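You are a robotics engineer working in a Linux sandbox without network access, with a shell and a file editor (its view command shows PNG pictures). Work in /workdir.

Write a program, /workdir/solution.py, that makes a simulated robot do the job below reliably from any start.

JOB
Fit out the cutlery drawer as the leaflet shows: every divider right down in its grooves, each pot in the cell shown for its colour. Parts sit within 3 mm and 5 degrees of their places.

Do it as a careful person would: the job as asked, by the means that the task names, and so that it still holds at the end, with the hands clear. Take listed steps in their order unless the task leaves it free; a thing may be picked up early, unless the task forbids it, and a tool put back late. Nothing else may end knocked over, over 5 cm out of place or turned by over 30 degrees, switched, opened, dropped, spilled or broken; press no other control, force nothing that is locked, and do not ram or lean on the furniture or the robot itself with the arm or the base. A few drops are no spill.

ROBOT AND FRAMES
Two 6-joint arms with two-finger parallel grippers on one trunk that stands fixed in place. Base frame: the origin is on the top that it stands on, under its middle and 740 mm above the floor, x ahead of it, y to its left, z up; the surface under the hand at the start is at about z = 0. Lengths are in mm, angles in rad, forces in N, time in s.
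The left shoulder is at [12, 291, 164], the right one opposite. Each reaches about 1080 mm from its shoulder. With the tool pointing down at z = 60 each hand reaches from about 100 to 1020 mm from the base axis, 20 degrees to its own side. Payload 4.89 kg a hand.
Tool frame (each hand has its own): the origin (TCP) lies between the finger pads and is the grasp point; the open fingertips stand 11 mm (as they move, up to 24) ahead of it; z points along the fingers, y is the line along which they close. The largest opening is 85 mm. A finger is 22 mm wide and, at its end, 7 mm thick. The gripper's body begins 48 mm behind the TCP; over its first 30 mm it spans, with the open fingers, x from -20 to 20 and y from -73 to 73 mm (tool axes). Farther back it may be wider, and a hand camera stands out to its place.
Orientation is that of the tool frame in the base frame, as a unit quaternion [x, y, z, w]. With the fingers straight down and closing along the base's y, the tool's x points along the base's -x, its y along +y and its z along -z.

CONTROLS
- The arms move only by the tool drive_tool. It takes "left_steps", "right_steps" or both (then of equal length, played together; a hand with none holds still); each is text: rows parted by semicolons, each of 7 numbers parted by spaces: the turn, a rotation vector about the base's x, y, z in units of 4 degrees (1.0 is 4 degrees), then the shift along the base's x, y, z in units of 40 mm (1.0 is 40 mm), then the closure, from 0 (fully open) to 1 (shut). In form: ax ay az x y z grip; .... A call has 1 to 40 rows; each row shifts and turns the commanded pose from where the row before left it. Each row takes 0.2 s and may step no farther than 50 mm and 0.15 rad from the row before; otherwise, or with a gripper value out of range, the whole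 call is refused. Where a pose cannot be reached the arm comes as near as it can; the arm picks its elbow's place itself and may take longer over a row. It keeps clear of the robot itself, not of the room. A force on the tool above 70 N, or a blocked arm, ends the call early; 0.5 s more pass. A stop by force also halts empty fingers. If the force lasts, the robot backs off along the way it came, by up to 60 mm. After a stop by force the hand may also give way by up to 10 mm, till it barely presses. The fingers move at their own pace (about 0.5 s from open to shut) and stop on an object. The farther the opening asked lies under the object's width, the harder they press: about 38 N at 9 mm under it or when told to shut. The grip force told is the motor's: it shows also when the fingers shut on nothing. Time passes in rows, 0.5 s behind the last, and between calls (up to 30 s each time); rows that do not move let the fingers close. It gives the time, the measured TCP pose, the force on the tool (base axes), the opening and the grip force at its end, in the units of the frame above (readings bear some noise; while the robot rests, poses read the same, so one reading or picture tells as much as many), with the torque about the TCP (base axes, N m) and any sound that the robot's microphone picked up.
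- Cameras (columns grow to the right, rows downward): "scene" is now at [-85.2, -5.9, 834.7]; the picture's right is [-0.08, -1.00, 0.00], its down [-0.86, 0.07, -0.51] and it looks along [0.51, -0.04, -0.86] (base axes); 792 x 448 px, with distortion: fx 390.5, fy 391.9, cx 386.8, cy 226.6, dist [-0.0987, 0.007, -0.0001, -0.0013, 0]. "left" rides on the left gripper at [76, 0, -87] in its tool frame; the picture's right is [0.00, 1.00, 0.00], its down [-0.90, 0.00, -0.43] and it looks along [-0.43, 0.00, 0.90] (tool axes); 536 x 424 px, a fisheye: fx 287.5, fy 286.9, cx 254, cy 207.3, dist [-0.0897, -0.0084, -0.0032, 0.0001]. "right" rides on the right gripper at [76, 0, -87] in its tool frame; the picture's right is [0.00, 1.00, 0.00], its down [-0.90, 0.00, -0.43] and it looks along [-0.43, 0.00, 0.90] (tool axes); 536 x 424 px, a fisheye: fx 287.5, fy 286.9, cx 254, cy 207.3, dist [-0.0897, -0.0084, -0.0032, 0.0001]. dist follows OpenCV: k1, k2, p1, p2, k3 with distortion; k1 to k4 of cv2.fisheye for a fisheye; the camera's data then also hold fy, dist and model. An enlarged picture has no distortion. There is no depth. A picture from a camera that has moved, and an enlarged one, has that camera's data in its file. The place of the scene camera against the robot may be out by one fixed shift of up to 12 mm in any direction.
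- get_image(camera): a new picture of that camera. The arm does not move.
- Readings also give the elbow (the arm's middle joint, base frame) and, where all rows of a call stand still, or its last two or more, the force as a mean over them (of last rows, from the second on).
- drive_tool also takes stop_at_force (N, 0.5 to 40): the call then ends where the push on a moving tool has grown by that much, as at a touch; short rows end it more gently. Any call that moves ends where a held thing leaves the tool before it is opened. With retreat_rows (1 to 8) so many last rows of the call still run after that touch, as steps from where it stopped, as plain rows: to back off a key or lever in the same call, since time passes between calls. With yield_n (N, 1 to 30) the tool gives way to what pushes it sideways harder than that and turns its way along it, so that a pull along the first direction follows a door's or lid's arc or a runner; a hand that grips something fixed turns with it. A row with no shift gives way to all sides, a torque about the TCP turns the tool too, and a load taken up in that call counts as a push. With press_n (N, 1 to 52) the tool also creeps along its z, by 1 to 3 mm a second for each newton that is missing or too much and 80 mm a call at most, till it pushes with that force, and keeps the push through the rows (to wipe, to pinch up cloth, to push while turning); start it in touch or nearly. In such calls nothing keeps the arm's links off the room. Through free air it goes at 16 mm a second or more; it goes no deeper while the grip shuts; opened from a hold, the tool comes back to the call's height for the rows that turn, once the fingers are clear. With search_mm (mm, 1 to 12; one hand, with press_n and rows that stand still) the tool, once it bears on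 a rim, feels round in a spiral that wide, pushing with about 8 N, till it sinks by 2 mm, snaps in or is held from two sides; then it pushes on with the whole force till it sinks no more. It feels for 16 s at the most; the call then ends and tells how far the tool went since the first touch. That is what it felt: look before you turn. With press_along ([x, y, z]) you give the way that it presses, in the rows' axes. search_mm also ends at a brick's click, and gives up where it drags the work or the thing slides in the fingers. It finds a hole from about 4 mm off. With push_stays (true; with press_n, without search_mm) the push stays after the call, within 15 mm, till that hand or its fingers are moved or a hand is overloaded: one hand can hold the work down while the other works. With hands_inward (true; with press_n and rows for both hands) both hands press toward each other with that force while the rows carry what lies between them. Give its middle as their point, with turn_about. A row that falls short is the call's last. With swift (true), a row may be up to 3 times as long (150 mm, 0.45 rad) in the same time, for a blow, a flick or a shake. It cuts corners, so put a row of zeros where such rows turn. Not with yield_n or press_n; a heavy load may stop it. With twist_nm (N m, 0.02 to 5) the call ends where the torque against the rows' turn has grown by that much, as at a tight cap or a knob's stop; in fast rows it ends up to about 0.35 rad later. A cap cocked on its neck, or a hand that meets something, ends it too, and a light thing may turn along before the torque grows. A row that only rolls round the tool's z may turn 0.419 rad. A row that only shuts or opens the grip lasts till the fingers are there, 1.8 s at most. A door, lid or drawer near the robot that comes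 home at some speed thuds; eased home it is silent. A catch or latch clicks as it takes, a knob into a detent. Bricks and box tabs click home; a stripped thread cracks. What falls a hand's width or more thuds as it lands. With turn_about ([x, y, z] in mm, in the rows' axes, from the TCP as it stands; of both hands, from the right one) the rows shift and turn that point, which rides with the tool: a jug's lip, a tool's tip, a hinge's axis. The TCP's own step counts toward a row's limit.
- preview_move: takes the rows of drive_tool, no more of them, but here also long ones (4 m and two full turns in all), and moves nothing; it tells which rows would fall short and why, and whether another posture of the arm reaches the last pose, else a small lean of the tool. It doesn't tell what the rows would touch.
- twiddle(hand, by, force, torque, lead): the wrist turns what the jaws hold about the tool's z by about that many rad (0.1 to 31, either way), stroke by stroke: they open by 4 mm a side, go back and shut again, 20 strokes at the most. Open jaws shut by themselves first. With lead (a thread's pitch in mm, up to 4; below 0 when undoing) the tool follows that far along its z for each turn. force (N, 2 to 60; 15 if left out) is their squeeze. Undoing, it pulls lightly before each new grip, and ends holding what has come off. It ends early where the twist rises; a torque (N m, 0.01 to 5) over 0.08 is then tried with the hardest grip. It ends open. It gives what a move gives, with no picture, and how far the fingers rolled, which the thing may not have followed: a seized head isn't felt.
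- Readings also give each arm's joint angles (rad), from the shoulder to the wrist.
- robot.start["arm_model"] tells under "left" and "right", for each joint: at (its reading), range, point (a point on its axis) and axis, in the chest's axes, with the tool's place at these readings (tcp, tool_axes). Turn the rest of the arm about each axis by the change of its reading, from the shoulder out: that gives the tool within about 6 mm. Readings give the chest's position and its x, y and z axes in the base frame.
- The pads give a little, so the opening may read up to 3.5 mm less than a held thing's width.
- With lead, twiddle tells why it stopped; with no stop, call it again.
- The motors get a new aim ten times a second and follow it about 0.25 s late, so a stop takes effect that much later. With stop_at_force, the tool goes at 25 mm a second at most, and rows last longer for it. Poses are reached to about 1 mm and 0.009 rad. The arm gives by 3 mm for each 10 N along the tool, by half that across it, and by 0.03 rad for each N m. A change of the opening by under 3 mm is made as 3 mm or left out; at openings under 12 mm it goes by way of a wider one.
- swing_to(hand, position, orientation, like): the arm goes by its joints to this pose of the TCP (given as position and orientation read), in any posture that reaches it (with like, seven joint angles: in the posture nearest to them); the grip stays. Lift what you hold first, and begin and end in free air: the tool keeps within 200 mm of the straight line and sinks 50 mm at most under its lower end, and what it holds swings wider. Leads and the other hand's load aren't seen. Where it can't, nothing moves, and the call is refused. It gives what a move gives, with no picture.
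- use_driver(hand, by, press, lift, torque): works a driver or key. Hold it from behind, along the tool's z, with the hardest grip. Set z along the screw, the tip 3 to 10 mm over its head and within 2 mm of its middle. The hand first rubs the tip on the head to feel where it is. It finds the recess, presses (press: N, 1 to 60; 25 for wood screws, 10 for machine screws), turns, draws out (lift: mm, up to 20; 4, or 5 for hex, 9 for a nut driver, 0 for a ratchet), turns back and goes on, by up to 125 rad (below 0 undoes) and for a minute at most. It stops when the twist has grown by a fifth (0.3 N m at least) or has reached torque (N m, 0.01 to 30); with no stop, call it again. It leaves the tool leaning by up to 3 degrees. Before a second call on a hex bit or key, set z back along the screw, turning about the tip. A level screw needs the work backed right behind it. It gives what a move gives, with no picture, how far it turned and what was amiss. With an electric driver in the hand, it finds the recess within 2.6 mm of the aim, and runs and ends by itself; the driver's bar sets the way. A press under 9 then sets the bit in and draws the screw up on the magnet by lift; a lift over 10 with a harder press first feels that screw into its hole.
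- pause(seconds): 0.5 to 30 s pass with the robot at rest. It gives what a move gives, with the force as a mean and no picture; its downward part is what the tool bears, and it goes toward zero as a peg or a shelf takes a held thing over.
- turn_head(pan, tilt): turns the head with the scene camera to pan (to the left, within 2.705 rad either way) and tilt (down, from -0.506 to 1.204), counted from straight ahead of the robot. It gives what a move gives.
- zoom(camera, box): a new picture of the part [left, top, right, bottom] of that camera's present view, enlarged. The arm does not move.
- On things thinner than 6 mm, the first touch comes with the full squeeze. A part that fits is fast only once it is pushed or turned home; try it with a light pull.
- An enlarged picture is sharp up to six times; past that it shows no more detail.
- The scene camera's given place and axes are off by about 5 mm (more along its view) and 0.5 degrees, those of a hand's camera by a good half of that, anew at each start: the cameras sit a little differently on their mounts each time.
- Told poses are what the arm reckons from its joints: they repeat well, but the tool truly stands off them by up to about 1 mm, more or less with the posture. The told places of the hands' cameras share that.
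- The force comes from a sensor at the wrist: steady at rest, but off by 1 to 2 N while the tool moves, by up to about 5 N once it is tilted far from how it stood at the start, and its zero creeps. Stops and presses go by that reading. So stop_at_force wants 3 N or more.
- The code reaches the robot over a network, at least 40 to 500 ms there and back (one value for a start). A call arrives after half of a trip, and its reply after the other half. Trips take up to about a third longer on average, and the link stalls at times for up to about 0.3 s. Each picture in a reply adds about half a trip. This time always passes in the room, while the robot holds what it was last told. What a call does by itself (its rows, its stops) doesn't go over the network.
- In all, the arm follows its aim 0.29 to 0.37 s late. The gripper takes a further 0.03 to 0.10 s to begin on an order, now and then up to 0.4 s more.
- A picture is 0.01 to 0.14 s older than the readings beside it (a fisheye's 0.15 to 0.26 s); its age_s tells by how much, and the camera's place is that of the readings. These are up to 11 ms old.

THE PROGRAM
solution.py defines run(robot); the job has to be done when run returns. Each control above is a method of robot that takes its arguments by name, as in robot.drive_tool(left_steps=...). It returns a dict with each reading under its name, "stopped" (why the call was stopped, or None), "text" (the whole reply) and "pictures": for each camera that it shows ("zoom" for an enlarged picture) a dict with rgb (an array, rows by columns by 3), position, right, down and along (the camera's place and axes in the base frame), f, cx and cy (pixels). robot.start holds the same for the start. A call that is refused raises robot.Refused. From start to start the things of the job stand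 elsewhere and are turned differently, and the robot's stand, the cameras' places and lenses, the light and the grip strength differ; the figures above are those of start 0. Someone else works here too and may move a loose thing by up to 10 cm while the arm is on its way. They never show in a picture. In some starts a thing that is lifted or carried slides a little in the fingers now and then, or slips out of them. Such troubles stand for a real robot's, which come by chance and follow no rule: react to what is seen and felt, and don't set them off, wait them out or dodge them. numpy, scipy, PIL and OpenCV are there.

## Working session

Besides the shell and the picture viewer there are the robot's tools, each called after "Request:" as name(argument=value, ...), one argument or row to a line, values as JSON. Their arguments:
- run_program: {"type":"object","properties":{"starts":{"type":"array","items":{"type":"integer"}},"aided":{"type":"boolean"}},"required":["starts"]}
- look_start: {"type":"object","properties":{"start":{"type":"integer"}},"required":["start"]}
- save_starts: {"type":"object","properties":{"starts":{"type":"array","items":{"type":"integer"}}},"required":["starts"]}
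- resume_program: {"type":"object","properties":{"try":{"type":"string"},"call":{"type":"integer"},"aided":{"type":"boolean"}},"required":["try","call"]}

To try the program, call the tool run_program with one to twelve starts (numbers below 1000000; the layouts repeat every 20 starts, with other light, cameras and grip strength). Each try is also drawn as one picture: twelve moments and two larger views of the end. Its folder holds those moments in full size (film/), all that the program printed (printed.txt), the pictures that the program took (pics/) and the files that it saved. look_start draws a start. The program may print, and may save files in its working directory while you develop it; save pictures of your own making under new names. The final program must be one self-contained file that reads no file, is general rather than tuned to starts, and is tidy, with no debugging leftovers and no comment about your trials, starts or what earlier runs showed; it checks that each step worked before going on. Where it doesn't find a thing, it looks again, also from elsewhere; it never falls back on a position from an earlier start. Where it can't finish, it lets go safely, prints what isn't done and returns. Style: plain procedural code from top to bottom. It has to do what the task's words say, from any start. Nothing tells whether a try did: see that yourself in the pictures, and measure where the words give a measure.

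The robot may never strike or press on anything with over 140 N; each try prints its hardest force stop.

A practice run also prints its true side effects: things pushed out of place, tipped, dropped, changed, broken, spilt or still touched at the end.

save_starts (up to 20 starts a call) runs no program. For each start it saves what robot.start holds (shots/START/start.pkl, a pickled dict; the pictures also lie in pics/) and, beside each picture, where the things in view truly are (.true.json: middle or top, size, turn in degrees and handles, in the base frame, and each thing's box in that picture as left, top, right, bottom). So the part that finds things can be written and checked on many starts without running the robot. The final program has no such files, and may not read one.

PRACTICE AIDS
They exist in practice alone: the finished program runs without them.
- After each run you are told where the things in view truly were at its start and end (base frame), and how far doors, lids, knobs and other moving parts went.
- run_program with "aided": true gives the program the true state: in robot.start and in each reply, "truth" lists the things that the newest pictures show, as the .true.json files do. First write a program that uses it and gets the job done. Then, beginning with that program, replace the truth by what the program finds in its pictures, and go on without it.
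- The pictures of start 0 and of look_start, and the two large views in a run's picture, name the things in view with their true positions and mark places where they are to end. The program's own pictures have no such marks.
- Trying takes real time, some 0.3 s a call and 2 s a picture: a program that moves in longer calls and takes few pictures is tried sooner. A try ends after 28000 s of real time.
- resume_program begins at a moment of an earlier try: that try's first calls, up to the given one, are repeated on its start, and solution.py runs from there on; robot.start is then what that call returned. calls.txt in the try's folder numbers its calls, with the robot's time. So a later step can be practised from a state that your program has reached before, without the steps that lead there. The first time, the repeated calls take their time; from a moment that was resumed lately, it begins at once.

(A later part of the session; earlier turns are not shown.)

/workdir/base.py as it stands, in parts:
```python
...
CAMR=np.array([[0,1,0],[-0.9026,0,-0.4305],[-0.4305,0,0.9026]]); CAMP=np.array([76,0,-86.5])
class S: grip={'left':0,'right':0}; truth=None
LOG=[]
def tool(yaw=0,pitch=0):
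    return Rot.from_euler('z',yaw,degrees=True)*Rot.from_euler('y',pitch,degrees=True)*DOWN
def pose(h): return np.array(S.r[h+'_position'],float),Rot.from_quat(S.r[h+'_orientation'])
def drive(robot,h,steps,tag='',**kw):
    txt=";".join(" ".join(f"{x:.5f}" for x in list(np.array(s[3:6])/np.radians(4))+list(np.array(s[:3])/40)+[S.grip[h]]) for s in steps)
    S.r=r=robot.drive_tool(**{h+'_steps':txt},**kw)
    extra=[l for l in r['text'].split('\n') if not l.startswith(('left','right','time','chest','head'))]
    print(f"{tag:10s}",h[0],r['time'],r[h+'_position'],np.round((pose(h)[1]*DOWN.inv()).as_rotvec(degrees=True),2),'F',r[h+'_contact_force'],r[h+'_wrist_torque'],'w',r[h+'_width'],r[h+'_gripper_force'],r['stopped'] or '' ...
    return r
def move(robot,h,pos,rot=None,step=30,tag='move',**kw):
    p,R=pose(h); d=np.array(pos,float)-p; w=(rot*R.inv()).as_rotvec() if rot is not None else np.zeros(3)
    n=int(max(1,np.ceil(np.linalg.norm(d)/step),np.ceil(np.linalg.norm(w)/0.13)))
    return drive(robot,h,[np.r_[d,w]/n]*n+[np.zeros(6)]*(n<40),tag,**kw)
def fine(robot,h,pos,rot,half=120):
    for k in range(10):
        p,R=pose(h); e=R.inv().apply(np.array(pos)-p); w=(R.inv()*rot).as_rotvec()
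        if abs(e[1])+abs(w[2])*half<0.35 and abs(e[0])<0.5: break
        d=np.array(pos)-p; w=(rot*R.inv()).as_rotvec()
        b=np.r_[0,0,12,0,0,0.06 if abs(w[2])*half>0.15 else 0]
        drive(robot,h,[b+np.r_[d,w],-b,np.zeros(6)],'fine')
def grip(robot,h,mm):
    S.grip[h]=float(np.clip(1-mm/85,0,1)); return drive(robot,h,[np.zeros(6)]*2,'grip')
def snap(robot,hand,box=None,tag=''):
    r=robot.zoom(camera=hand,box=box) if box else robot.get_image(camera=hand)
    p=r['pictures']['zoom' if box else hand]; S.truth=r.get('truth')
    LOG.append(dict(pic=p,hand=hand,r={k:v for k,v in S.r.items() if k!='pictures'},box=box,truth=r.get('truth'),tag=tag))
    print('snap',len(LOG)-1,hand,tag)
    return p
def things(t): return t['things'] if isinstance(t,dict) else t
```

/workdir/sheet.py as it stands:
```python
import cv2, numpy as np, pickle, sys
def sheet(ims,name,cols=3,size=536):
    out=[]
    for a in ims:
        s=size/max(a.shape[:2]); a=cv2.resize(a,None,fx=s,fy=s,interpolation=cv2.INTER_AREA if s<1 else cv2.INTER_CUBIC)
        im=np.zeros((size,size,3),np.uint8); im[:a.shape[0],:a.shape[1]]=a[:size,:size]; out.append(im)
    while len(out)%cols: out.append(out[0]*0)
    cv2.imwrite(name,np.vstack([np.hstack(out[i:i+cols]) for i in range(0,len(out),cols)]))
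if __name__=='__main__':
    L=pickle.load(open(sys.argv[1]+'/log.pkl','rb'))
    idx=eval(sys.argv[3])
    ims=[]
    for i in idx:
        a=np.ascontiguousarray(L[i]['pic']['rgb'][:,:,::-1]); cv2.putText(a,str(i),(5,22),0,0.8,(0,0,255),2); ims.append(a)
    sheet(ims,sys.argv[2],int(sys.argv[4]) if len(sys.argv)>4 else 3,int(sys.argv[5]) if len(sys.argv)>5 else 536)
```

```bash
cd /workdir && sed -e 's/the force on the tool changed.*//' runs/006_start0/printed.txt | grep -E "^(down|still|wiggle|grip)" | cut -c1-140 | head -70; grep -c ^fine runs/006_start0/printed.txt; python3 sheet.py runs/006_start0 v/a.png "[0,1,6,7,8,9,10,15,16,17,18,19]" 4 400
```

```text
grip       l 6.8 [370.4, 205.2, 169.8] [0. 0. 0.] F [0.1, -0.1, 0.3] [0.02, 0.02, 0.0] w 30.0 0.0  
grip       l 13.2 [369.7, 204.4, 66.2] [0. 0. 0.] F [-0.1, 0.4, 0.9] [-0.07, -0.02, 0.01] w 10.0 37.8  
down       l 22.7 [375.6, -92.7, 74.3] [0. 0. 0.] F [-0.8, 0.7, 1.0] [-0.02, 0.08, 0.07] w 10.0 37.1 stopped in row 15 (left hand): 
still      l 23.8 [375.6, -92.7, 74.3] [ 0.   -0.11  0.  ] F [0.2, 0.3, 0.0] [-0.02, 0.02, 0.02] w 10.0 38.0  
grip       l 25.1 [375.6, -92.7, 74.3] [ 0.   -0.11  0.  ] F [0.0, 0.3, 0.1] [-0.04, 0.01, 0.02] w 30.0 0.1  
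grip       l 31.1 [369.1, 248.8, 169.6] [ 0.   -0.11  0.  ] F [0.2, -0.2, 0.4] [0.02, 0.04, -0.01] w 30.0 0.0  
grip       l 37.5 [370.3, 249.9, 66.5] [0.   0.34 0.  ] F [0.6, 0.3, 0.5] [-0.05, -0.01, 0.01] w 10.0 37.8  
down       l 50.5 [375.3, -15.1, 74.3] [-0.23 -0.11  0.  ] F [-0.1, 0.5, 0.5] [-0.06, -0.03, 0.01] w 10.0 37.4 stopped in row 14 (left hand)
still      l 51.6 [375.2, -15.1, 74.4] [-0.23 -0.11  0.  ] F [-0.1, 1.0, 0.4] [-0.1, -0.11, 0.05] w 10.0 37.2  
grip       l 53.0 [375.2, -15.1, 74.3] [-0.23 -0.11  0.  ] F [0.1, 0.4, 0.9] [-0.06, 0.03, 0.0] w 30.0 0.0  
grip       l 58.7 [369.5, 294.4, 170.3] [-0.11  0.23  0.  ] F [0.2, 0.0, 0.1] [-0.01, 0.03, 0.0] w 30.0 0.0  
grip       l 65.1 [370.3, 295.1, 65.6] [-0.11 -0.34  0.  ] F [-0.9, 0.7, 1.7] [-0.09, -0.08, 0.03] w 10.0 37.3  
down       l 77.9 [375.2, 62.9, 73.8] [ 0.   -0.11  0.  ] F [-1.6, 2.0, 5.4] [-0.09, 0.14, 0.0] w 10.0 37.6 stopped in row 14 (left hand): 
still      l 79.0 [375.3, 62.8, 73.8] [ 0.   -0.23  0.  ] F [0.5, 0.7, 0.7] [-0.07, -0.1, 0.04] w 10.0 37.5  
grip       l 80.3 [375.3, 62.8, 73.7] [ 0.   -0.23  0.  ] F [0.0, 0.4, 0.7] [-0.06, 0.02, 0.01] w 30.0 0.0  
grip       l 91.2 [369.9, 339.5, 66.3] [0.   0.46 0.  ] F [0.5, 0.0, 0.7] [-0.02, 0.02, 0.0] w 10.0 38.0  
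down       l 109.7 [433.1, -14.9, 94.2] [ -0.13  -0.13 -90.08] F [0.0, 0.4, 1.3] [-0.01, 0.02, 0.02] w 10.0 37.6 stopped in row 10 (left han
still      l 110.8 [433.1, -14.9, 94.2] [ -0.13  -0.13 -90.08] F [0.2, 0.3, 0.6] [-0.03, 0.02, 0.04] w 10.0 38.0  
wiggle     l 113.0 [432.6, -14.7, 94.2] [ -0.13  -0.13 -90.  ] F [0.6, 0.2, 0.1] [-0.02, 0.06, 0.01] w 10.0 37.6  
down       l 114.0 [432.6, -14.7, 94.2] [ -0.13  -0.13 -90.  ] F [0.2, 0.3, 1.7] [-0.03, 0.02, 0.05] w 10.0 38.2 stopped in row 2 (left hand
still      l 115.2 [432.6, -14.7, 94.2] [ -0.13  -0.13 -90.  ] F [0.4, 0.3, 1.1] [-0.04, 0.05, 0.04] w 10.0 37.6  
wiggle     l 117.3 [432.6, -14.6, 94.2] [ -0.13  -0.13 -90.  ] F [0.6, 0.1, 0.4] [0.0, 0.04, 0.05] w 10.0 37.4  
down       l 118.3 [432.6, -14.6, 94.2] [ -0.13  -0.13 -90.  ] F [0.4, 0.3, 1.0] [-0.03, 0.04, 0.05] w 10.0 37.7 stopped in row 3 (left hand
still      l 119.5 [432.6, -14.6, 94.2] [ -0.13  -0.13 -90.  ] F [0.4, 0.3, 0.7] [-0.04, 0.04, 0.07] w 10.0 38.0  
wiggle     l 121.6 [432.6, -14.6, 94.2] [ -0.13  -0.13 -90.  ] F [0.4, 0.0, 0.3] [-0.01, 0.0, 0.05] w 10.0 37.4  
down       l 122.7 [432.6, -14.6, 94.2] [ -0.13  -0.13 -90.  ] F [0.6, 0.0, 1.1] [0.01, 0.06, 0.04] w 10.0 38.0 stopped in row 3 (left hand)
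still      l 123.8 [432.6, -14.6, 94.2] [ -0.13  -0.13 -90.  ] F [0.3, 0.2, 0.7] [-0.04, 0.05, 0.01] w 10.0 37.8  
grip       l 125.1 [432.6, -14.6, 94.1] [ -0.13  -0.13 -90.  ] F [0.5, 0.2, 0.8] [-0.03, 0.08, 0.0] w 30.4 0.1  
grip       r 136.6 [350.1, -264.7, 169.8] [  0.13  -0.13 -89.84] F [0.8, -0.1, 0.2] [0.02, 0.11, 0.0] w 29.5 0.0  
grip       r 143.0 [350.0, -265.0, 65.7] [  0.13  -0.13 -90.32] F [0.0, 0.4, 0.1] [-0.06, 0.01, 0.02] w 10.0 38.0  
down       r 153.1 [335.1, 101.0, 73.5] [  0.25  -0.13 -89.84] F [0.8, 0.5, 0.5] [-0.06, 0.1, 0.02] w 10.0 37.5 stopped in row 15 (right han
still      r 154.3 [335.1, 101.0, 73.5] [  0.25  -0.25 -89.84] F [0.9, 0.4, 0.0] [-0.07, 0.12, 0.02] w 10.0 38.1  
grip       r 155.6 [335.1, 101.0, 73.5] [  0.25  -0.25 -89.84] F [1.1, 0.3, -0.1] [-0.06, 0.15, 0.02] w 29.5 0.1  
grip       r 161.7 [305.1, -265.1, 168.8] [  0.25  -0.25 -89.84] F [0.5, 1.2, -0.3] [-0.17, 0.09, 0.0] w 29.5 0.0  
grip       r 168.1 [304.9, -265.5, 66.8] [ -0.13   0.25 -90.32] F [0.3, 0.9, 0.4] [-0.1, 0.05, 0.0] w 10.0 37.9  
down       r 182.0 [335.6, -53.5, 74.6] [  0.25  -0.38 -89.84] F [1.0, 1.1, 0.3] [-0.17, 0.1, 0.01] w 10.0 38.0 stopped in row 13 (right han
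still      r 183.1 [335.6, -53.5, 74.6] [  0.25  -0.38 -89.84] F [1.0, 0.9, -0.3] [-0.15, 0.12, 0.01] w 10.0 37.5  
grip       r 184.4 [335.6, -53.5, 74.6] [  0.25  -0.38 -89.84] F [1.0, 1.2, -0.2] [-0.17, 0.14, 0.01] w 29.5 0.1  
grip       r 189.6 [260.1, -264.5, 169.5] [ -0.13   0.   -89.84] F [1.0, 1.0, -0.1] [-0.15, 0.16, 0.01] w 29.5 0.0  
grip       r 196.0 [260.6, -265.0, 66.7] [ -0.13   0.   -90.32] F [0.9, 1.1, 0.5] [-0.19, 0.14, 0.01] w 10.0 37.8  
down       r 204.6 [335.9, -131.0, 74.4] [  0.25   0.13 -90.32] F [1.2, 0.5, 0.3] [-0.07, 0.12, 0.0] w 10.0 37.6 stopped in row 15 (right ha
still      r 205.7 [335.8, -131.0, 74.4] [  0.25   0.13 -90.32] F [0.9, 0.6, 0.3] [-0.08, 0.11, 0.01] w 10.0 37.7  
grip       r 207.1 [335.8, -131.0, 74.4] [  0.25   0.13 -90.32] F [0.7, 0.5, 0.2] [-0.09, 0.1, 0.01] w 29.5 0.0  
grip       r 212.2 [495.7, -265.6, 169.8] [ -0.25   0.   -89.84] F [0.0, 1.4, 0.0] [-0.21, 0.01, 0.01] w 67.6 0.0  
grip       r 218.4 [494.6, -264.9, 70.5] [  0.38   0.13 -90.32] F [0.3, 0.5, 0.4] [-0.1, 0.06, 0.01] w 54.0 18.2  
down       r 228.2 [466.6, 23.7, 96.5] [ -0.25   0.13 -90.16] F [0.3, 0.6, 0.7] [-0.12, 0.07, 0.02] w 54.0 18.3 stopped in row 10 (right han
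still      r 229.3 [466.6, 23.7, 96.5] [ -0.25   0.13 -90.16] F [0.6, 0.9, 0.2] [-0.15, 0.08, 0.01] w 54.0 18.1  
wiggle     r 231.4 [466.7, 23.7, 96.5] [ -0.25   0.13 -90.16] F [0.4, 1.2, -0.1] [-0.15, 0.06, 0.01] w 54.0 17.9  
down       r 232.6 [466.5, 23.6, 96.3] [  0.13  -0.13 -90.08] F [0.3, 1.2, 0.5] [-0.13, 0.0, 0.01] w 54.0 18.4 stopped in row 2 (right hand)
still      r 233.7 [466.5, 23.6, 96.3] [  0.    -0.13 -90.08] F [0.1, 0.9, -0.2] [-0.16, 0.02, 0.01] w 54.0 17.7  
grip       r 235.0 [466.5, 23.6, 96.3] [  0.    -0.13 -90.08] F [0.3, 1.1, -0.3] [-0.16, 0.04, 0.01] w 62.4 0.1  
grip       r 241.6 [410.5, -365.7, 169.1] [  0.    -0.13 -90.16] F [0.5, 1.0, -0.2] [-0.15, 0.08, -0.01] w 68.4 0.1  
grip       r 247.8 [409.9, -364.8, 70.5] [  0.13  -0.13 -89.68] F [0.4, 1.2, 0.2] [-0.17, 0.07, 0.01] w 54.0 17.2  
down       r 257.3 [466.6, -131.3, 96.5] [ -0.25  -0.38 -90.16] F [0.6, 0.3, 1.0] [-0.03, 0.05, 0.02] w 54.0 17.8 stopped in row 10 (right h
still      r 258.4 [466.6, -131.3, 96.5] [ -0.25  -0.38 -90.16] F [0.9, 0.4, 0.4] [-0.05, 0.08, 0.01] w 54.0 17.7  
wiggle     r 260.5 [466.6, -131.3, 96.5] [ -0.25  -0.38 -90.16] F [0.2, 0.8, 0.1] [-0.11, 0.06, 0.01] w 54.0 18.5  
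down       r 261.6 [466.6, -131.3, 96.5] [ -0.13  -0.25 -90.16] F [0.6, 1.1, 0.2] [-0.12, 0.06, 0.01] w 54.0 17.9 stopped in row 2 (right ha
still      r 262.7 [466.6, -131.3, 96.4] [ -0.13  -0.38 -90.16] F [0.4, 0.8, -0.4] [-0.12, 0.06, 0.01] w 54.0 18.7  
wiggle     r 264.9 [466.6, -131.2, 96.4] [ -0.13  -0.38 -90.16] F [0.4, 0.9, -0.1] [-0.12, 0.09, 0.0] w 54.0 18.4  
down       r 266.0 [466.4, -131.3, 96.2] [  0.25  -0.64 -90.16] F [0.2, 0.7, 0.7] [-0.12, 0.08, 0.0] w 54.0 17.9 stopped in row 2 (right han
still      r 267.1 [466.4, -131.3, 96.2] [  0.25  -0.64 -90.16] F [0.3, 0.7, 0.3] [-0.13, 0.07, -0.01] w 54.0 18.3  
grip       r 268.4 [466.4, -131.3, 96.2] [  0.25  -0.64 -90.16] F [0.8, 0.9, 0.0] [-0.14, 0.12, 0.0] w 62.4 0.2  
19
```

View /workdir/v/a.png

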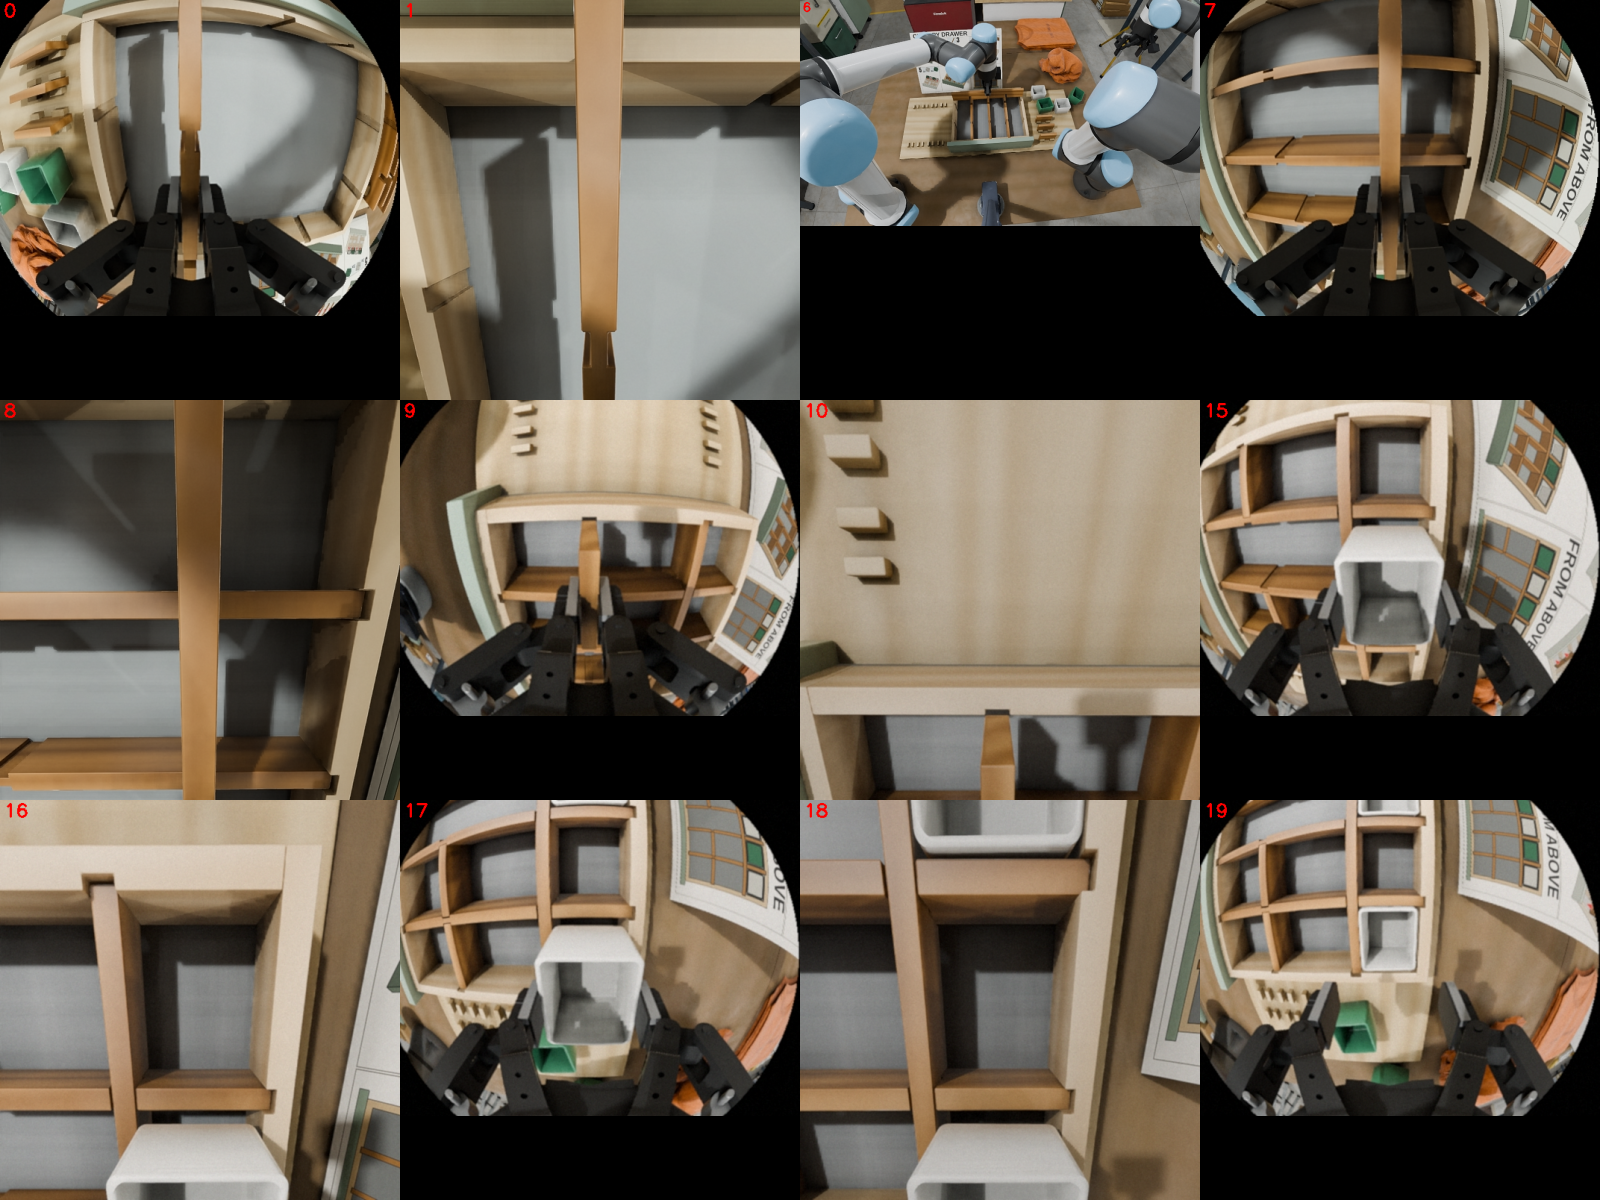

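```bash
cd /workdir && sed -i 's/extra=\[l for l in r\[.text.\].split(.\\n.) if not l.startswith((/extra=[l for l in r["text"].split("\\n") if not l.startswith(("stopped",/; s/r\[.stopped.\] or ..,extra/(r["stopped"] or "")[:110],extra/' base.py && cat base.py > solution.py; cat >> solution.py <<'EOF'
KNOWN=[]
def changes(tag,h=None):
    T=[t for t in things(S.truth) if 'size' in t or 'shirt' in t['name']]
    for t in T:
        key=(t['name'],tuple(t['centre']),t.get('yaw'),t.get('tilt'))
        if key not in KNOWN:
            KNOWN.append(key)
            if tag!='start':
                rel=''
                if h:
                    p,R=pose(h); rel=np.round(R.inv().apply(np.array(t['centre'])-p),1)
                print('TRUTH',tag,S.r['time'],key,rel)
def peek(robot,tag,h):
    snap(robot,h,tag=tag); changes(tag,h)
def nearest(name,p):
    T=[t for t in things(S.truth) if name in t['name']]
    return min(T,key=lambda t:np.linalg.norm(np.array(t['centre'][:2])-p[:2]))
def carry(robot,h,p,rot,op,cl,zg,q,rot2,ztop,zend,half,name):
    move(robot,h,[*p,170],rot); grip(robot,h,op)
    peek(robot,'above '+name,h)
    move(robot,h,[*p,zg],rot,stop_at_force=8); grip(robot,h,cl)
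    r=move(robot,h,[*p,160],rot)
    if r['stopped'] or r[h+'_width']<5: peek(robot,'LOSTlift',h); snap(robot,'scene'); changes('lost'); return
    r=move(robot,h,[*q,160],rot2)
    if r['stopped'] or r[h+'_width']<5: peek(robot,'LOSTcarry',h); snap(robot,'scene'); changes('lost'); return
    move(robot,h,[*q,ztop+4],rot2); fine(robot,h,[*q,ztop+3],rot2,half)
    peek(robot,'hover '+name,h)
    r=move(robot,h,[*pose(h)[0][:2],zend-3],tag='down',step=5,stop_at_force=6)
    for k in range(2):
        if pose(h)[0][2]<zend+1.5: break
        y=rot2.apply([0,1,0])
        drive(robot,h,[np.r_[0,0,-2,0,0,0]]+[np.r_[y*a,0,0,0] for a in (1.5,0,-3,0,1.5,0,0)],'wiggle')
        r=move(robot,h,[*pose(h)[0][:2],zend-3],tag='down',step=5,stop_at_force=8)
    grip(robot,h,op); move(robot,h,pose(h)[0]+[0,0,90])
def run(robot):
    S.r=robot.start; S.truth=robot.start['truth']; changes('start')
    T=things(robot.start['truth'])
    bx,by=[t for t in T if t['name']=='drawer parts board'][0]['centre'][:2]
    cx=bx+5
    try:
        for h,s in (('left',1),('right',-1)):
            move(robot,h,[*pose(h)[0][:2],370]); move(robot,h,[560,650*s,370],tool(0))
        snap(robot,'scene',tag='scene'); changes('parked')
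        b=[t for t in things(S.truth) if 'leaflet' in t['name']][0]['box']
        snap(robot,'scene',[b[0]-30,b[1]-10,b[2]+30,b[3]+10] if b[1]>10 else b,tag='leaflet')
        b=np.array([t['box'] for t in things(S.truth) if 'pot' in t['name']]); 
        snap(robot,'scene',[int(x) for x in np.r_[b[:,:2].min(0)-20,b[:,2:].max(0)+20]],tag='pots')
        h='right'
        move(robot,h,[bx+90,by-350,260],tool(0)); snap(robot,h,tag='potsA'); snap(robot,h,[100,30,400,270],tag='potsAz'); changes('potlook')
        move(robot,h,[bx+90,by-340,260],tool(-90)); snap(robot,h,[100,30,400,270],tag='potsBz')
        move(robot,h,[560,-650,370],tool(0))
        h='left'
        move(robot,h,[bx,by+220,300],tool(0))
        for k in range(3):
            carry(robot,h,[bx,by+220+45*k],tool(0),30,0,66,[cx,by+77.5*(k-1)],tool(0),130,74,120,'long')
        carry(robot,h,[bx+25,by+355],tool(0),30,0,66,[cx+58,by-25],tool(-90),130,74,150,'cross')
        move(robot,h,[560,650,370],tool(0))
        h='right'
        move(robot,h,[bx,by-250,300],tool(-90))
        for k,lane in enumerate([1.5,-0.5,-1.5]):
            carry(robot,h,[bx-20-45*k,by-250],tool(-90),30,0,66,[cx-40,by+77.5*lane],tool(-90),130,74,35,'short')
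        for lane in (1.5,0.5,-0.5,-1.5):
            move(robot,h,[bx+90,by-350,260],tool(0)); peek(robot,'pots',h)
            P=[t for t in things(S.truth) if 'pot' in t['name'] and t['centre'][1]<by-190]
            if not P: break
            def room(t):
                a=np.radians(t['yaw']+90); n=np.array([np.cos(a),np.sin(a)])*38; c=np.array(t['centre'][:2])
                return min([np.linalg.norm(c+s*n-u['centre'][:2]) for u in P if u is not t for s in (1,-1)]+[70])-t['tilt']
            t=max(P,key=room); yaw=(t['yaw']+180)%180-180
            if yaw<-150: yaw+=180
            zg=t['centre'][2]+27+6
            carry(robot,h,t['centre'][:2],tool(yaw),72,50,zg,[cx+91.5,by+77.5*lane],tool(-90),136,96.5,35,'pot')
        peek(robot,'end',h)
    finally:
        pickle.dump(LOG,open('log.pkl','wb'))
EOF
```

```text
(no output)
```

Request:
run_program(
  starts=[1,2,3,6],
  aided=true,
)

```text
start 1: the program crashed; ended at 12 s after 5 calls; force stops 0; side effects: none; picture: runs/007_start1/film.png
truly, at the start (base frame, mm): lengthwise divider middle [370.0, 205.0, 37.0], turned -90.0 degrees; lengthwise divider middle [370.0, 250.0, 37.0], turned -90.0 degrees; lengthwise divider middle [370.0, 295.0, 37.0], turned -90.0 degrees; cross divider middle [370.0, 340.0, 37.0], turned 0.0 degrees; short divider middle [260.0, -265.0, 37.0], turned -90.0 degrees; short divider middle [305.0, -265.0, 37.0], turned -90.0 degrees; short divider middle [350.0, -265.0, 37.0], turned -90.0 degrees; green pot middle [410.0, -265.0, 39.0], turned -90.0 degrees; white pot middle [495.0, -265.0, 39.0], turned -90.0 degrees; green pot middle [514.0, -460.0, 27.0], turned 95.0 degrees; white pot middle [443.0, -339.0, 39.0], turned 178.0 degrees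; cutlery drawer leaflet middle [700.0, 70.0, 133.0], turned -95.0 degrees; drawer box middle [366.0, -15.0, 52.0], turned -90.0 degrees; drawer parts board middle [370.0, -15.0, 13.0], turned -90.0 degrees; orange t-shirt middle [672.0, -434.0, 44.0], its own corners (two of the hem, then the upper outer ends) [[680.0, -527.0, 3.0], [654.0, -423.0, 2.0], [801.0, -514.0, 12.0], [613.0, -502.0, 1.0]], the middle of its top edge [704.0, -323.0, 5.0], 12% lying open
truly, at the end (base frame, mm): lengthwise divider middle [370.0, 205.0, 37.0], turned -90.0 degrees; lengthwise divider middle [370.0, 250.0, 37.0], turned -90.0 degrees; lengthwise divider middle [370.0, 295.0, 37.0], turned -90.0 degrees; cross divider middle [370.0, 340.0, 37.0], turned 0.0 degrees; short divider middle [260.0, -265.0, 37.0], turned -90.0 degrees; short divider middle [305.0, -265.0, 37.0], turned -90.0 degrees; short divider middle [350.0, -265.0, 37.0], turned -90.0 degrees; green pot middle [410.0, -265.0, 39.0], turned -90.0 degrees; white pot middle [495.0, -265.0, 39.0], turned -90.0 degrees; green pot middle [514.0, -460.0, 27.0], turned 95.0 degrees; white pot middle [443.0, -339.0, 39.0], turned 178.0 degrees; orange t-shirt middle [672.0, -434.0, 44.0], its own corners (two of the hem, then the upper outer ends) [[680.0, -527.0, 3.0], [654.0, -423.0, 2.0], [801.0, -514.0, 12.0], [613.0, -502.0, 1.0]], the middle of its top edge [704.0, -323.0, 5.0], 12% lying open
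move       l 1.7 [558.7, 49.2, 369.7] [0. 0. 0.] F [0.0, -0.5, -0.1] [0.07, -0.01, -0.01] w 85.1 0.0  
move       l 7.0 [560.5, 650.1, 369.8] [0. 0. 0.] F [0.3, -0.9, 0.2] [0.13, 0.04, -0.01] w 85.1 0.1  
move       r 8.5 [473.2, -300.9, 370.0] [0.11 0.   0.  ] F [-0.5, 0.0, -0.2] [0.02, -0.08, -0.01] w 85.1 0.0  
move       r 12.0 [559.7, -650.3, 369.5] [0.11 0.   0.  ] F [-0.8, -0.2, -0.1] [0.03, -0.11, -0.01] w 85.1 0.1  
snap 0 scene scene
Traceback (most recent call last):
  File "solution.py", line 79, in run
    b=[t for t in things(S.truth) if 'leaflet' in t['name']][0]['box']
      ~~~~~~~~~~~~~~~~~~~~~~~~~~~~~~~~~~~~~~~~~~~~~~~~~~~~~~^^^
IndexError: list index out of range

start 2: the program crashed; ended at 10 s after 5 calls; force stops 0; side effects: none; picture: runs/007_start2/film.png
truly, at the start (base frame, mm): lengthwise divider middle [370.0, 305.0, 37.0], turned -90.0 degrees; lengthwise divider middle [370.0, 350.0, 37.0], turned -90.0 degrees; lengthwise divider middle [370.0, 395.0, 37.0], turned -90.0 degrees; cross divider middle [370.0, 440.0, 37.0], turned 0.0 degrees; short divider middle [260.0, -165.0, 37.0], turned -90.0 degrees; short divider middle [305.0, -165.0, 37.0], turned -90.0 degrees; short divider middle [350.0, -165.0, 37.0], turned -90.0 degrees; green pot middle [410.0, -165.0, 39.0], turned -90.0 degrees; white pot middle [545.0, -188.0, 35.0], turned 0.0 degrees; green pot middle [440.0, -359.0, 27.0], turned -120.0 degrees; white pot middle [410.0, -265.0, 39.0], turned -90.0 degrees; cutlery drawer leaflet middle [654.0, 188.0, 133.0], turned -92.0 degrees; drawer box middle [366.0, 85.0, 52.0], turned -90.0 degrees; orange t-shirt middle [672.0, -334.0, 44.0], its own corners (two of the hem, then the upper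 outer ends) [[680.0, -427.0, 3.0], [654.0, -323.0, 2.0], [801.0, -414.0, 12.0], [613.0, -402.0, 1.0]], the middle of its top edge [704.0, -223.0, 5.0], 12% lying open; drawer parts board middle [370.0, 85.0, 13.0], turned -90.0 degrees
truly, at the end (base frame, mm): lengthwise divider middle [370.0, 305.0, 37.0], turned -90.0 degrees; lengthwise divider middle [370.0, 350.0, 37.0], turned -90.0 degrees; lengthwise divider middle [370.0, 395.0, 37.0], turned -90.0 degrees; cross divider middle [370.0, 440.0, 37.0], turned 0.0 degrees; short divider middle [260.0, -165.0, 37.0], turned -90.0 degrees; short divider middle [305.0, -165.0, 37.0], turned -90.0 degrees; short divider middle [350.0, -165.0, 37.0], turned -90.0 degrees; green pot middle [410.0, -165.0, 39.0], turned -90.0 degrees; white pot middle [545.0, -188.0, 35.0], turned 0.0 degrees; green pot middle [440.0, -359.0, 27.0], turned -120.0 degrees; white pot middle [410.0, -265.0, 39.0], turned -90.0 degrees
move       l 1.3 [515.7, 221.6, 369.7] [-0.11 -0.11  0.  ] F [0.3, 0.1, -0.4] [0.0, 0.03, -0.01] w 85.0 0.0  
move       l 5.2 [560.7, 650.6, 369.8] [ 0.   -0.11  0.  ] F [0.2, 0.0, 0.0] [0.0, 0.03, 0.0] w 85.0 0.0  
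move       r 6.3 [511.9, -229.3, 369.6] [ 0.11  0.11 -0.11] F [-0.3, -0.3, -0.3] [0.04, -0.04, 0.0] w 85.0 0.0  
move       r 10.2 [560.0, -649.5, 370.0] [ 0.23  0.   -0.11] F [0.2, 0.5, 0.0] [-0.06, 0.05, 0.0] w 85.0 0.1  
snap 0 scene scene
Traceback (most recent call last):
  File "solution.py", line 79, in run
    b=[t for t in things(S.truth) if 'leaflet' in t['name']][0]['box']
      ~~~~~~~~~~~~~~~~~~~~~~~~~~~~~~~~~~~~~~~~~~~~~~~~~~~~~~^^^
IndexError: list index out of range

start 3: the program crashed; ended at 10 s after 5 calls; force stops 0; side effects: none; picture: runs/007_start3/film.png
truly, at the start (base frame, mm): lengthwise divider middle [320.0, 205.0, 37.0], turned -90.0 degrees; lengthwise divider middle [320.0, 250.0, 37.0], turned -90.0 degrees; lengthwise divider middle [320.0, 295.0, 37.0], turned -90.0 degrees; cross divider middle [320.0, 340.0, 37.0], turned 0.0 degrees; short divider middle [210.0, -265.0, 37.0], turned -90.0 degrees; short divider middle [255.0, -265.0, 37.0], turned -90.0 degrees; short divider middle [300.0, -265.0, 37.0], turned -90.0 degrees; green pot middle [360.0, -265.0, 39.0], turned -90.0 degrees; white pot middle [445.0, -265.0, 39.0], turned -90.0 degrees; green pot middle [478.0, -361.0, 39.0], turned 177.0 degrees; white pot middle [389.0, -455.0, 27.0], turned -73.0 degrees; orange t-shirt middle [622.0, -433.0, 44.0], its own corners (two of the hem, then the upper outer ends) [[630.0, -527.0, 3.0], [604.0, -423.0, 2.0], [751.0, -514.0, 12.0], [563.0, -502.0, 1.0]], the middle of its top edge [654.0, -323.0, 5.0], 12% lying open; cutlery drawer leaflet middle [641.0, 64.0, 133.0], turned -93.0 degrees; drawer box middle [316.0, -15.0, 52.0], turned -90.0 degrees; drawer parts board middle [320.0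, -15.0, 13.0], turned -90.0 degrees
truly, at the end (base frame, mm): lengthwise divider middle [320.0, 205.0, 37.0], turned -90.0 degrees; lengthwise divider middle [320.0, 250.0, 37.0], turned -90.0 degrees; lengthwise divider middle [320.0, 295.0, 37.0], turned -90.0 degrees; cross divider middle [320.0, 340.0, 37.0], turned 0.0 degrees; short divider middle [210.0, -265.0, 37.0], turned -90.0 degrees; short divider middle [255.0, -265.0, 37.0], turned -90.0 degrees; short divider middle [300.0, -265.0, 37.0], turned -90.0 degrees; green pot middle [360.0, -265.0, 39.0], turned -90.0 degrees; white pot middle [445.0, -265.0, 39.0], turned -90.0 degrees; green pot middle [478.0, -361.0, 39.0], turned 177.0 degrees; white pot middle [389.0, -455.0, 27.0], turned -73.0 degrees; orange t-shirt middle [622.0, -433.0, 44.0], its own corners (two of the hem, then the upper outer ends) [[630.0, -527.0, 3.0], [604.0, -423.0, 2.0], [751.0, -514.0, 12.0], [563.0, -502.0, 1.0]], the middle of its top edge [654.0, -323.0, 5.0], 12% lying open
move       l 1.1 [468.1, 77.7, 370.0] [0. 0. 0.] F [0.1, -0.2, -0.3] [0.04, 0.01, -0.02] w 85.3 0.0  
move       l 6.0 [559.7, 649.5, 369.6] [-0.11  0.    0.  ] F [-0.1, -0.4, 0.1] [0.07, -0.02, 0.0] w 85.3 0.1  
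move       r 7.1 [550.8, -451.2, 370.2] [0. 0. 0.] F [0.2, 0.0, -0.6] [-0.02, 0.04, -0.01] w 85.3 0.0  
move       r 9.4 [559.2, -650.6, 370.5] [0.11 0.   0.  ] F [-0.1, 0.1, -0.2] [-0.03, 0.0, -0.01] w 85.3 0.0  
snap 0 scene scene
Traceback (most recent call last):
  File "solution.py", line 79, in run
    b=[t for t in things(S.truth) if 'leaflet' in t['name']][0]['box']
      ~~~~~~~~~~~~~~~~~~~~~~~~~~~~~~~~~~~~~~~~~~~~~~~~~~~~~~^^^
IndexError: list index out of range

start 6: the program crashed; ended at 11 s after 5 calls; force stops 0; side effects: none; picture: runs/007_start6/film.png
truly, at the start (base frame, mm): lengthwise divider middle [370.0, 105.0, 37.0], turned -90.0 degrees; lengthwise divider middle [370.0, 150.0, 37.0], turned -90.0 degrees; lengthwise divider middle [370.0, 195.0, 37.0], turned -90.0 degrees; cross divider middle [370.0, 240.0, 37.0], turned 0.0 degrees; short divider middle [260.0, -365.0, 37.0], turned -90.0 degrees; short divider middle [305.0, -365.0, 37.0], turned -90.0 degrees; short divider middle [350.0, -365.0, 37.0], turned -90.0 degrees; green pot middle [410.0, -365.0, 39.0], turned -90.0 degrees; white pot middle [488.0, -388.0, 39.0], turned 7.0 degrees; green pot middle [550.0, -465.0, 34.0], turned 95.0 degrees; white pot middle [410.0, -465.0, 39.0], turned -90.0 degrees; cutlery drawer leaflet middle [683.0, -109.0, 133.0], turned -91.0 degrees; drawer box middle [366.0, -115.0, 52.0], turned -90.0 degrees; orange t-shirt middle [672.0, -533.0, 44.0], its own corners (two of the hem, then the upper outer ends) [[680.0, -627.0, 3.0], [654.0, -523.0, 2.0], [801.0, -614.0, 12.0], [613.0, -602.0, 1.0]], the middle of its top edge [704.0, -423.0, 5.0], 12% lying open; drawer parts board middle [370.0, -115.0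, 13.0], turned -90.0 degrees
truly, at the end (base frame, mm): lengthwise divider middle [370.0, 105.0, 37.0], turned -90.0 degrees; lengthwise divider middle [370.0, 150.0, 37.0], turned -90.0 degrees; lengthwise divider middle [370.0, 195.0, 37.0], turned -90.0 degrees; cross divider middle [370.0, 240.0, 37.0], turned 0.0 degrees; short divider middle [260.0, -365.0, 37.0], turned -90.0 degrees; short divider middle [305.0, -365.0, 37.0], turned -90.0 degrees; short divider middle [350.0, -365.0, 37.0], turned -90.0 degrees; green pot middle [410.0, -365.0, 39.0], turned -90.0 degrees; white pot middle [488.0, -388.0, 39.0], turned 7.0 degrees; green pot middle [550.0, -465.0, 34.0], turned 95.0 degrees; white pot middle [410.0, -465.0, 39.0], turned -90.0 degrees; orange t-shirt middle [672.0, -533.0, 44.0], its own corners (two of the hem, then the upper outer ends) [[680.0, -627.0, 3.0], [654.0, -523.0, 2.0], [801.0, -614.0, 12.0], [613.0, -602.0, 1.0]], the middle of its top edge [704.0, -423.0, 5.0], 12% lying open
move       l 1.1 [467.6, -81.7, 369.5] [0.   0.11 0.  ] F [0.7, -0.3, 1.0] [0.04, 0.14, 0.02] w 85.2 0.0  
move       l 7.0 [559.8, 651.1, 369.6] [-0.11  0.11  0.  ] F [0.4, -0.5, 0.5] [0.06, 0.07, 0.0] w 85.2 0.2  
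move       r 8.6 [391.7, -446.8, 370.4] [0. 0. 0.] F [0.1, -0.3, 0.1] [0.05, 0.03, 0.02] w 85.2 0.1  
move       r 11.3 [560.7, -650.2, 369.5] [0. 0. 0.] F [0.1, 0.2, 0.1] [-0.06, 0.02, 0.02] w 85.2 0.0  
snap 0 scene scene
Traceback (most recent call last):
  File "solution.py", line 79, in run
    b=[t for t in things(S.truth) if 'leaflet' in t['name']][0]['box']
      ~~~~~~~~~~~~~~~~~~~~~~~~~~~~~~~~~~~~~~~~~~~~~~~~~~~~~~^^^
IndexError: list index out of range
```

```bash
cd /workdir; ls runs
```

```text
002_start0
003_start0
004_start0
005_start0
006_start0
007_start1
007_start2
007_start3
007_start6
```

```bash
cd /workdir && python3 -c "
import cv2, numpy as np, pickle
ims=[pickle.load(open(f'runs/007_start{i}/log.pkl','rb'))[0] for i in (1,2,3,6)]
print([[t['name'] for t in l['truth']] for l in ims])
ims=[l['pic']['rgb'][:,:,::-1] for l in ims]
cv2.imwrite('v/a.png',np.vstack([np.hstack(ims[:2]),np.hstack(ims[2:])]))"
```

```text
[['lengthwise divider', 'lengthwise divider', 'lengthwise divider', 'cross divider', 'short divider', 'short divider', 'short divider', 'green pot', 'white pot', 'green pot', 'white pot', 'orange t-shirt'], ['lengthwise divider', 'lengthwise divider', 'lengthwise divider', 'cross divider', 'short divider', 'short divider', 'short divider', 'green pot', 'white pot', 'green pot', 'white pot'], ['lengthwise divider', 'lengthwise divider', 'lengthwise divider', 'cross divider', 'short divider', 'short divider', 'short divider', 'green pot', 'white pot', 'green pot', 'white pot', 'orange t-shirt'], ['lengthwise divider', 'lengthwise divider', 'lengthwise divider', 'cross divider', 'short divider', 'short divider', 'short divider', 'green pot', 'white pot', 'green pot', 'white pot', 'orange t-shirt']]
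```

View /workdir/v/a.png

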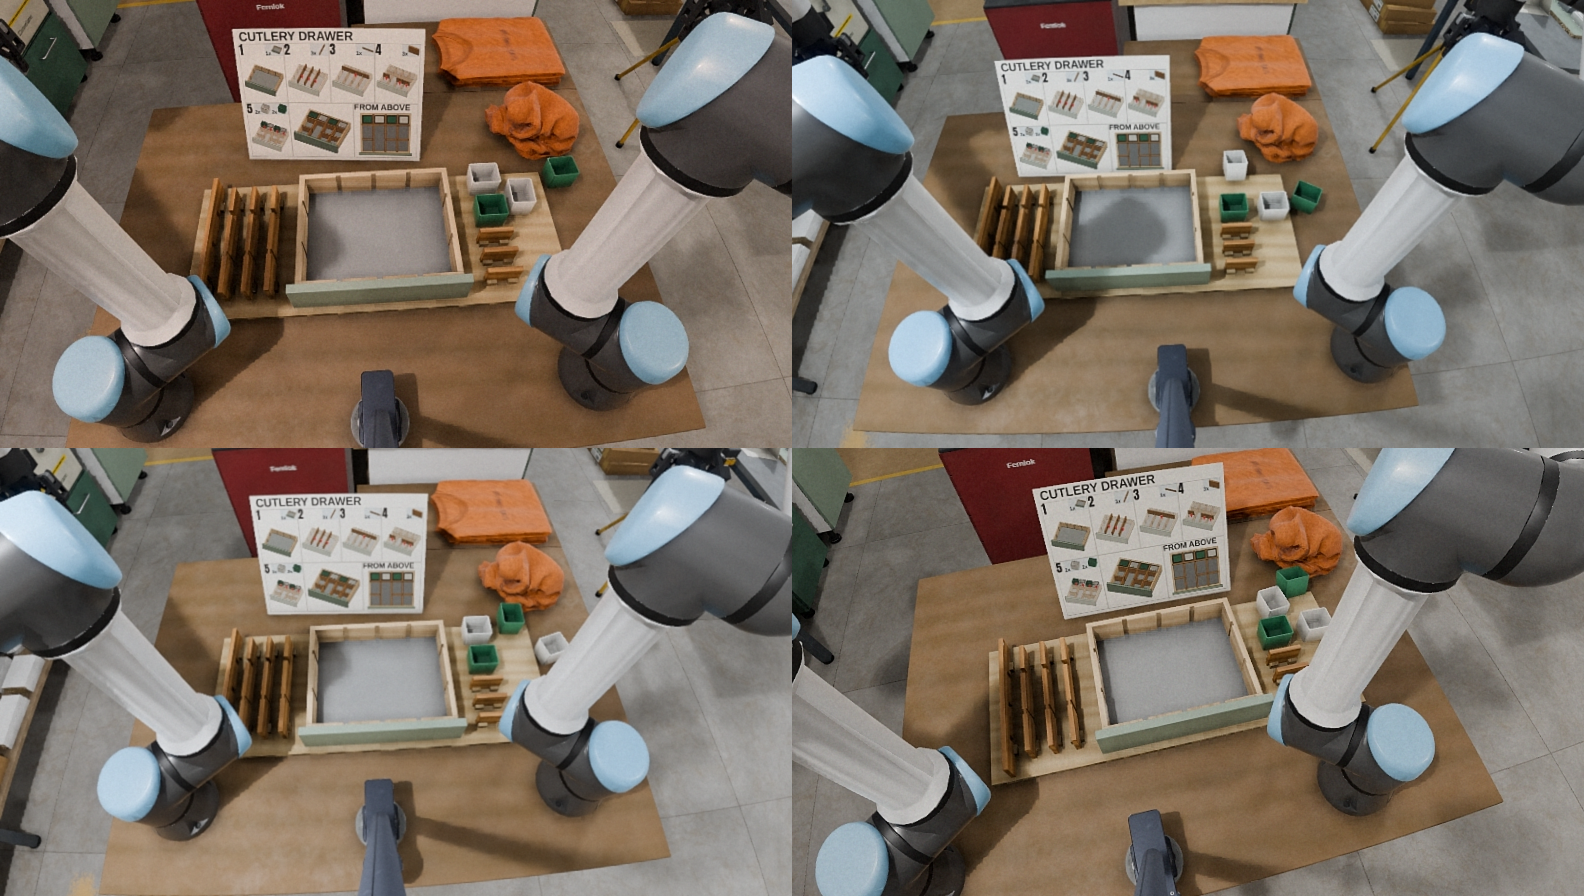

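```bash
cd /workdir && sed -i "s/b=\[t for t in things(S.truth) if 'leaflet' in t\['name'\]\]\[0\]\['box'\]/import itertools; c=[t for t in T if 'leaflet' in t['name']][0]['centre']; P=np.array([[c[0]+a*96,c[1]+b*210,133+a*133] for a in (1,-1) for b in (1,-1)]); p=LOG[-1]['pic']; q=(P-p['position'])@np.array([p['right'],p['down'],p['along']]).T; u=q[:,:2]\/q[:,2:]*p['f']+[p['cx'],p['cy']]; b=[int(x) for x in np.r_[u.min(0),u.max(0)]]/" solution.py && sed -i "s/^class S:/_f=open('out.txt','w')\n_p=print\ndef print(*a): _p(*a,file=_f,flush=True)\nclass S:/" solution.py base.py
```

```text
(no output)
```

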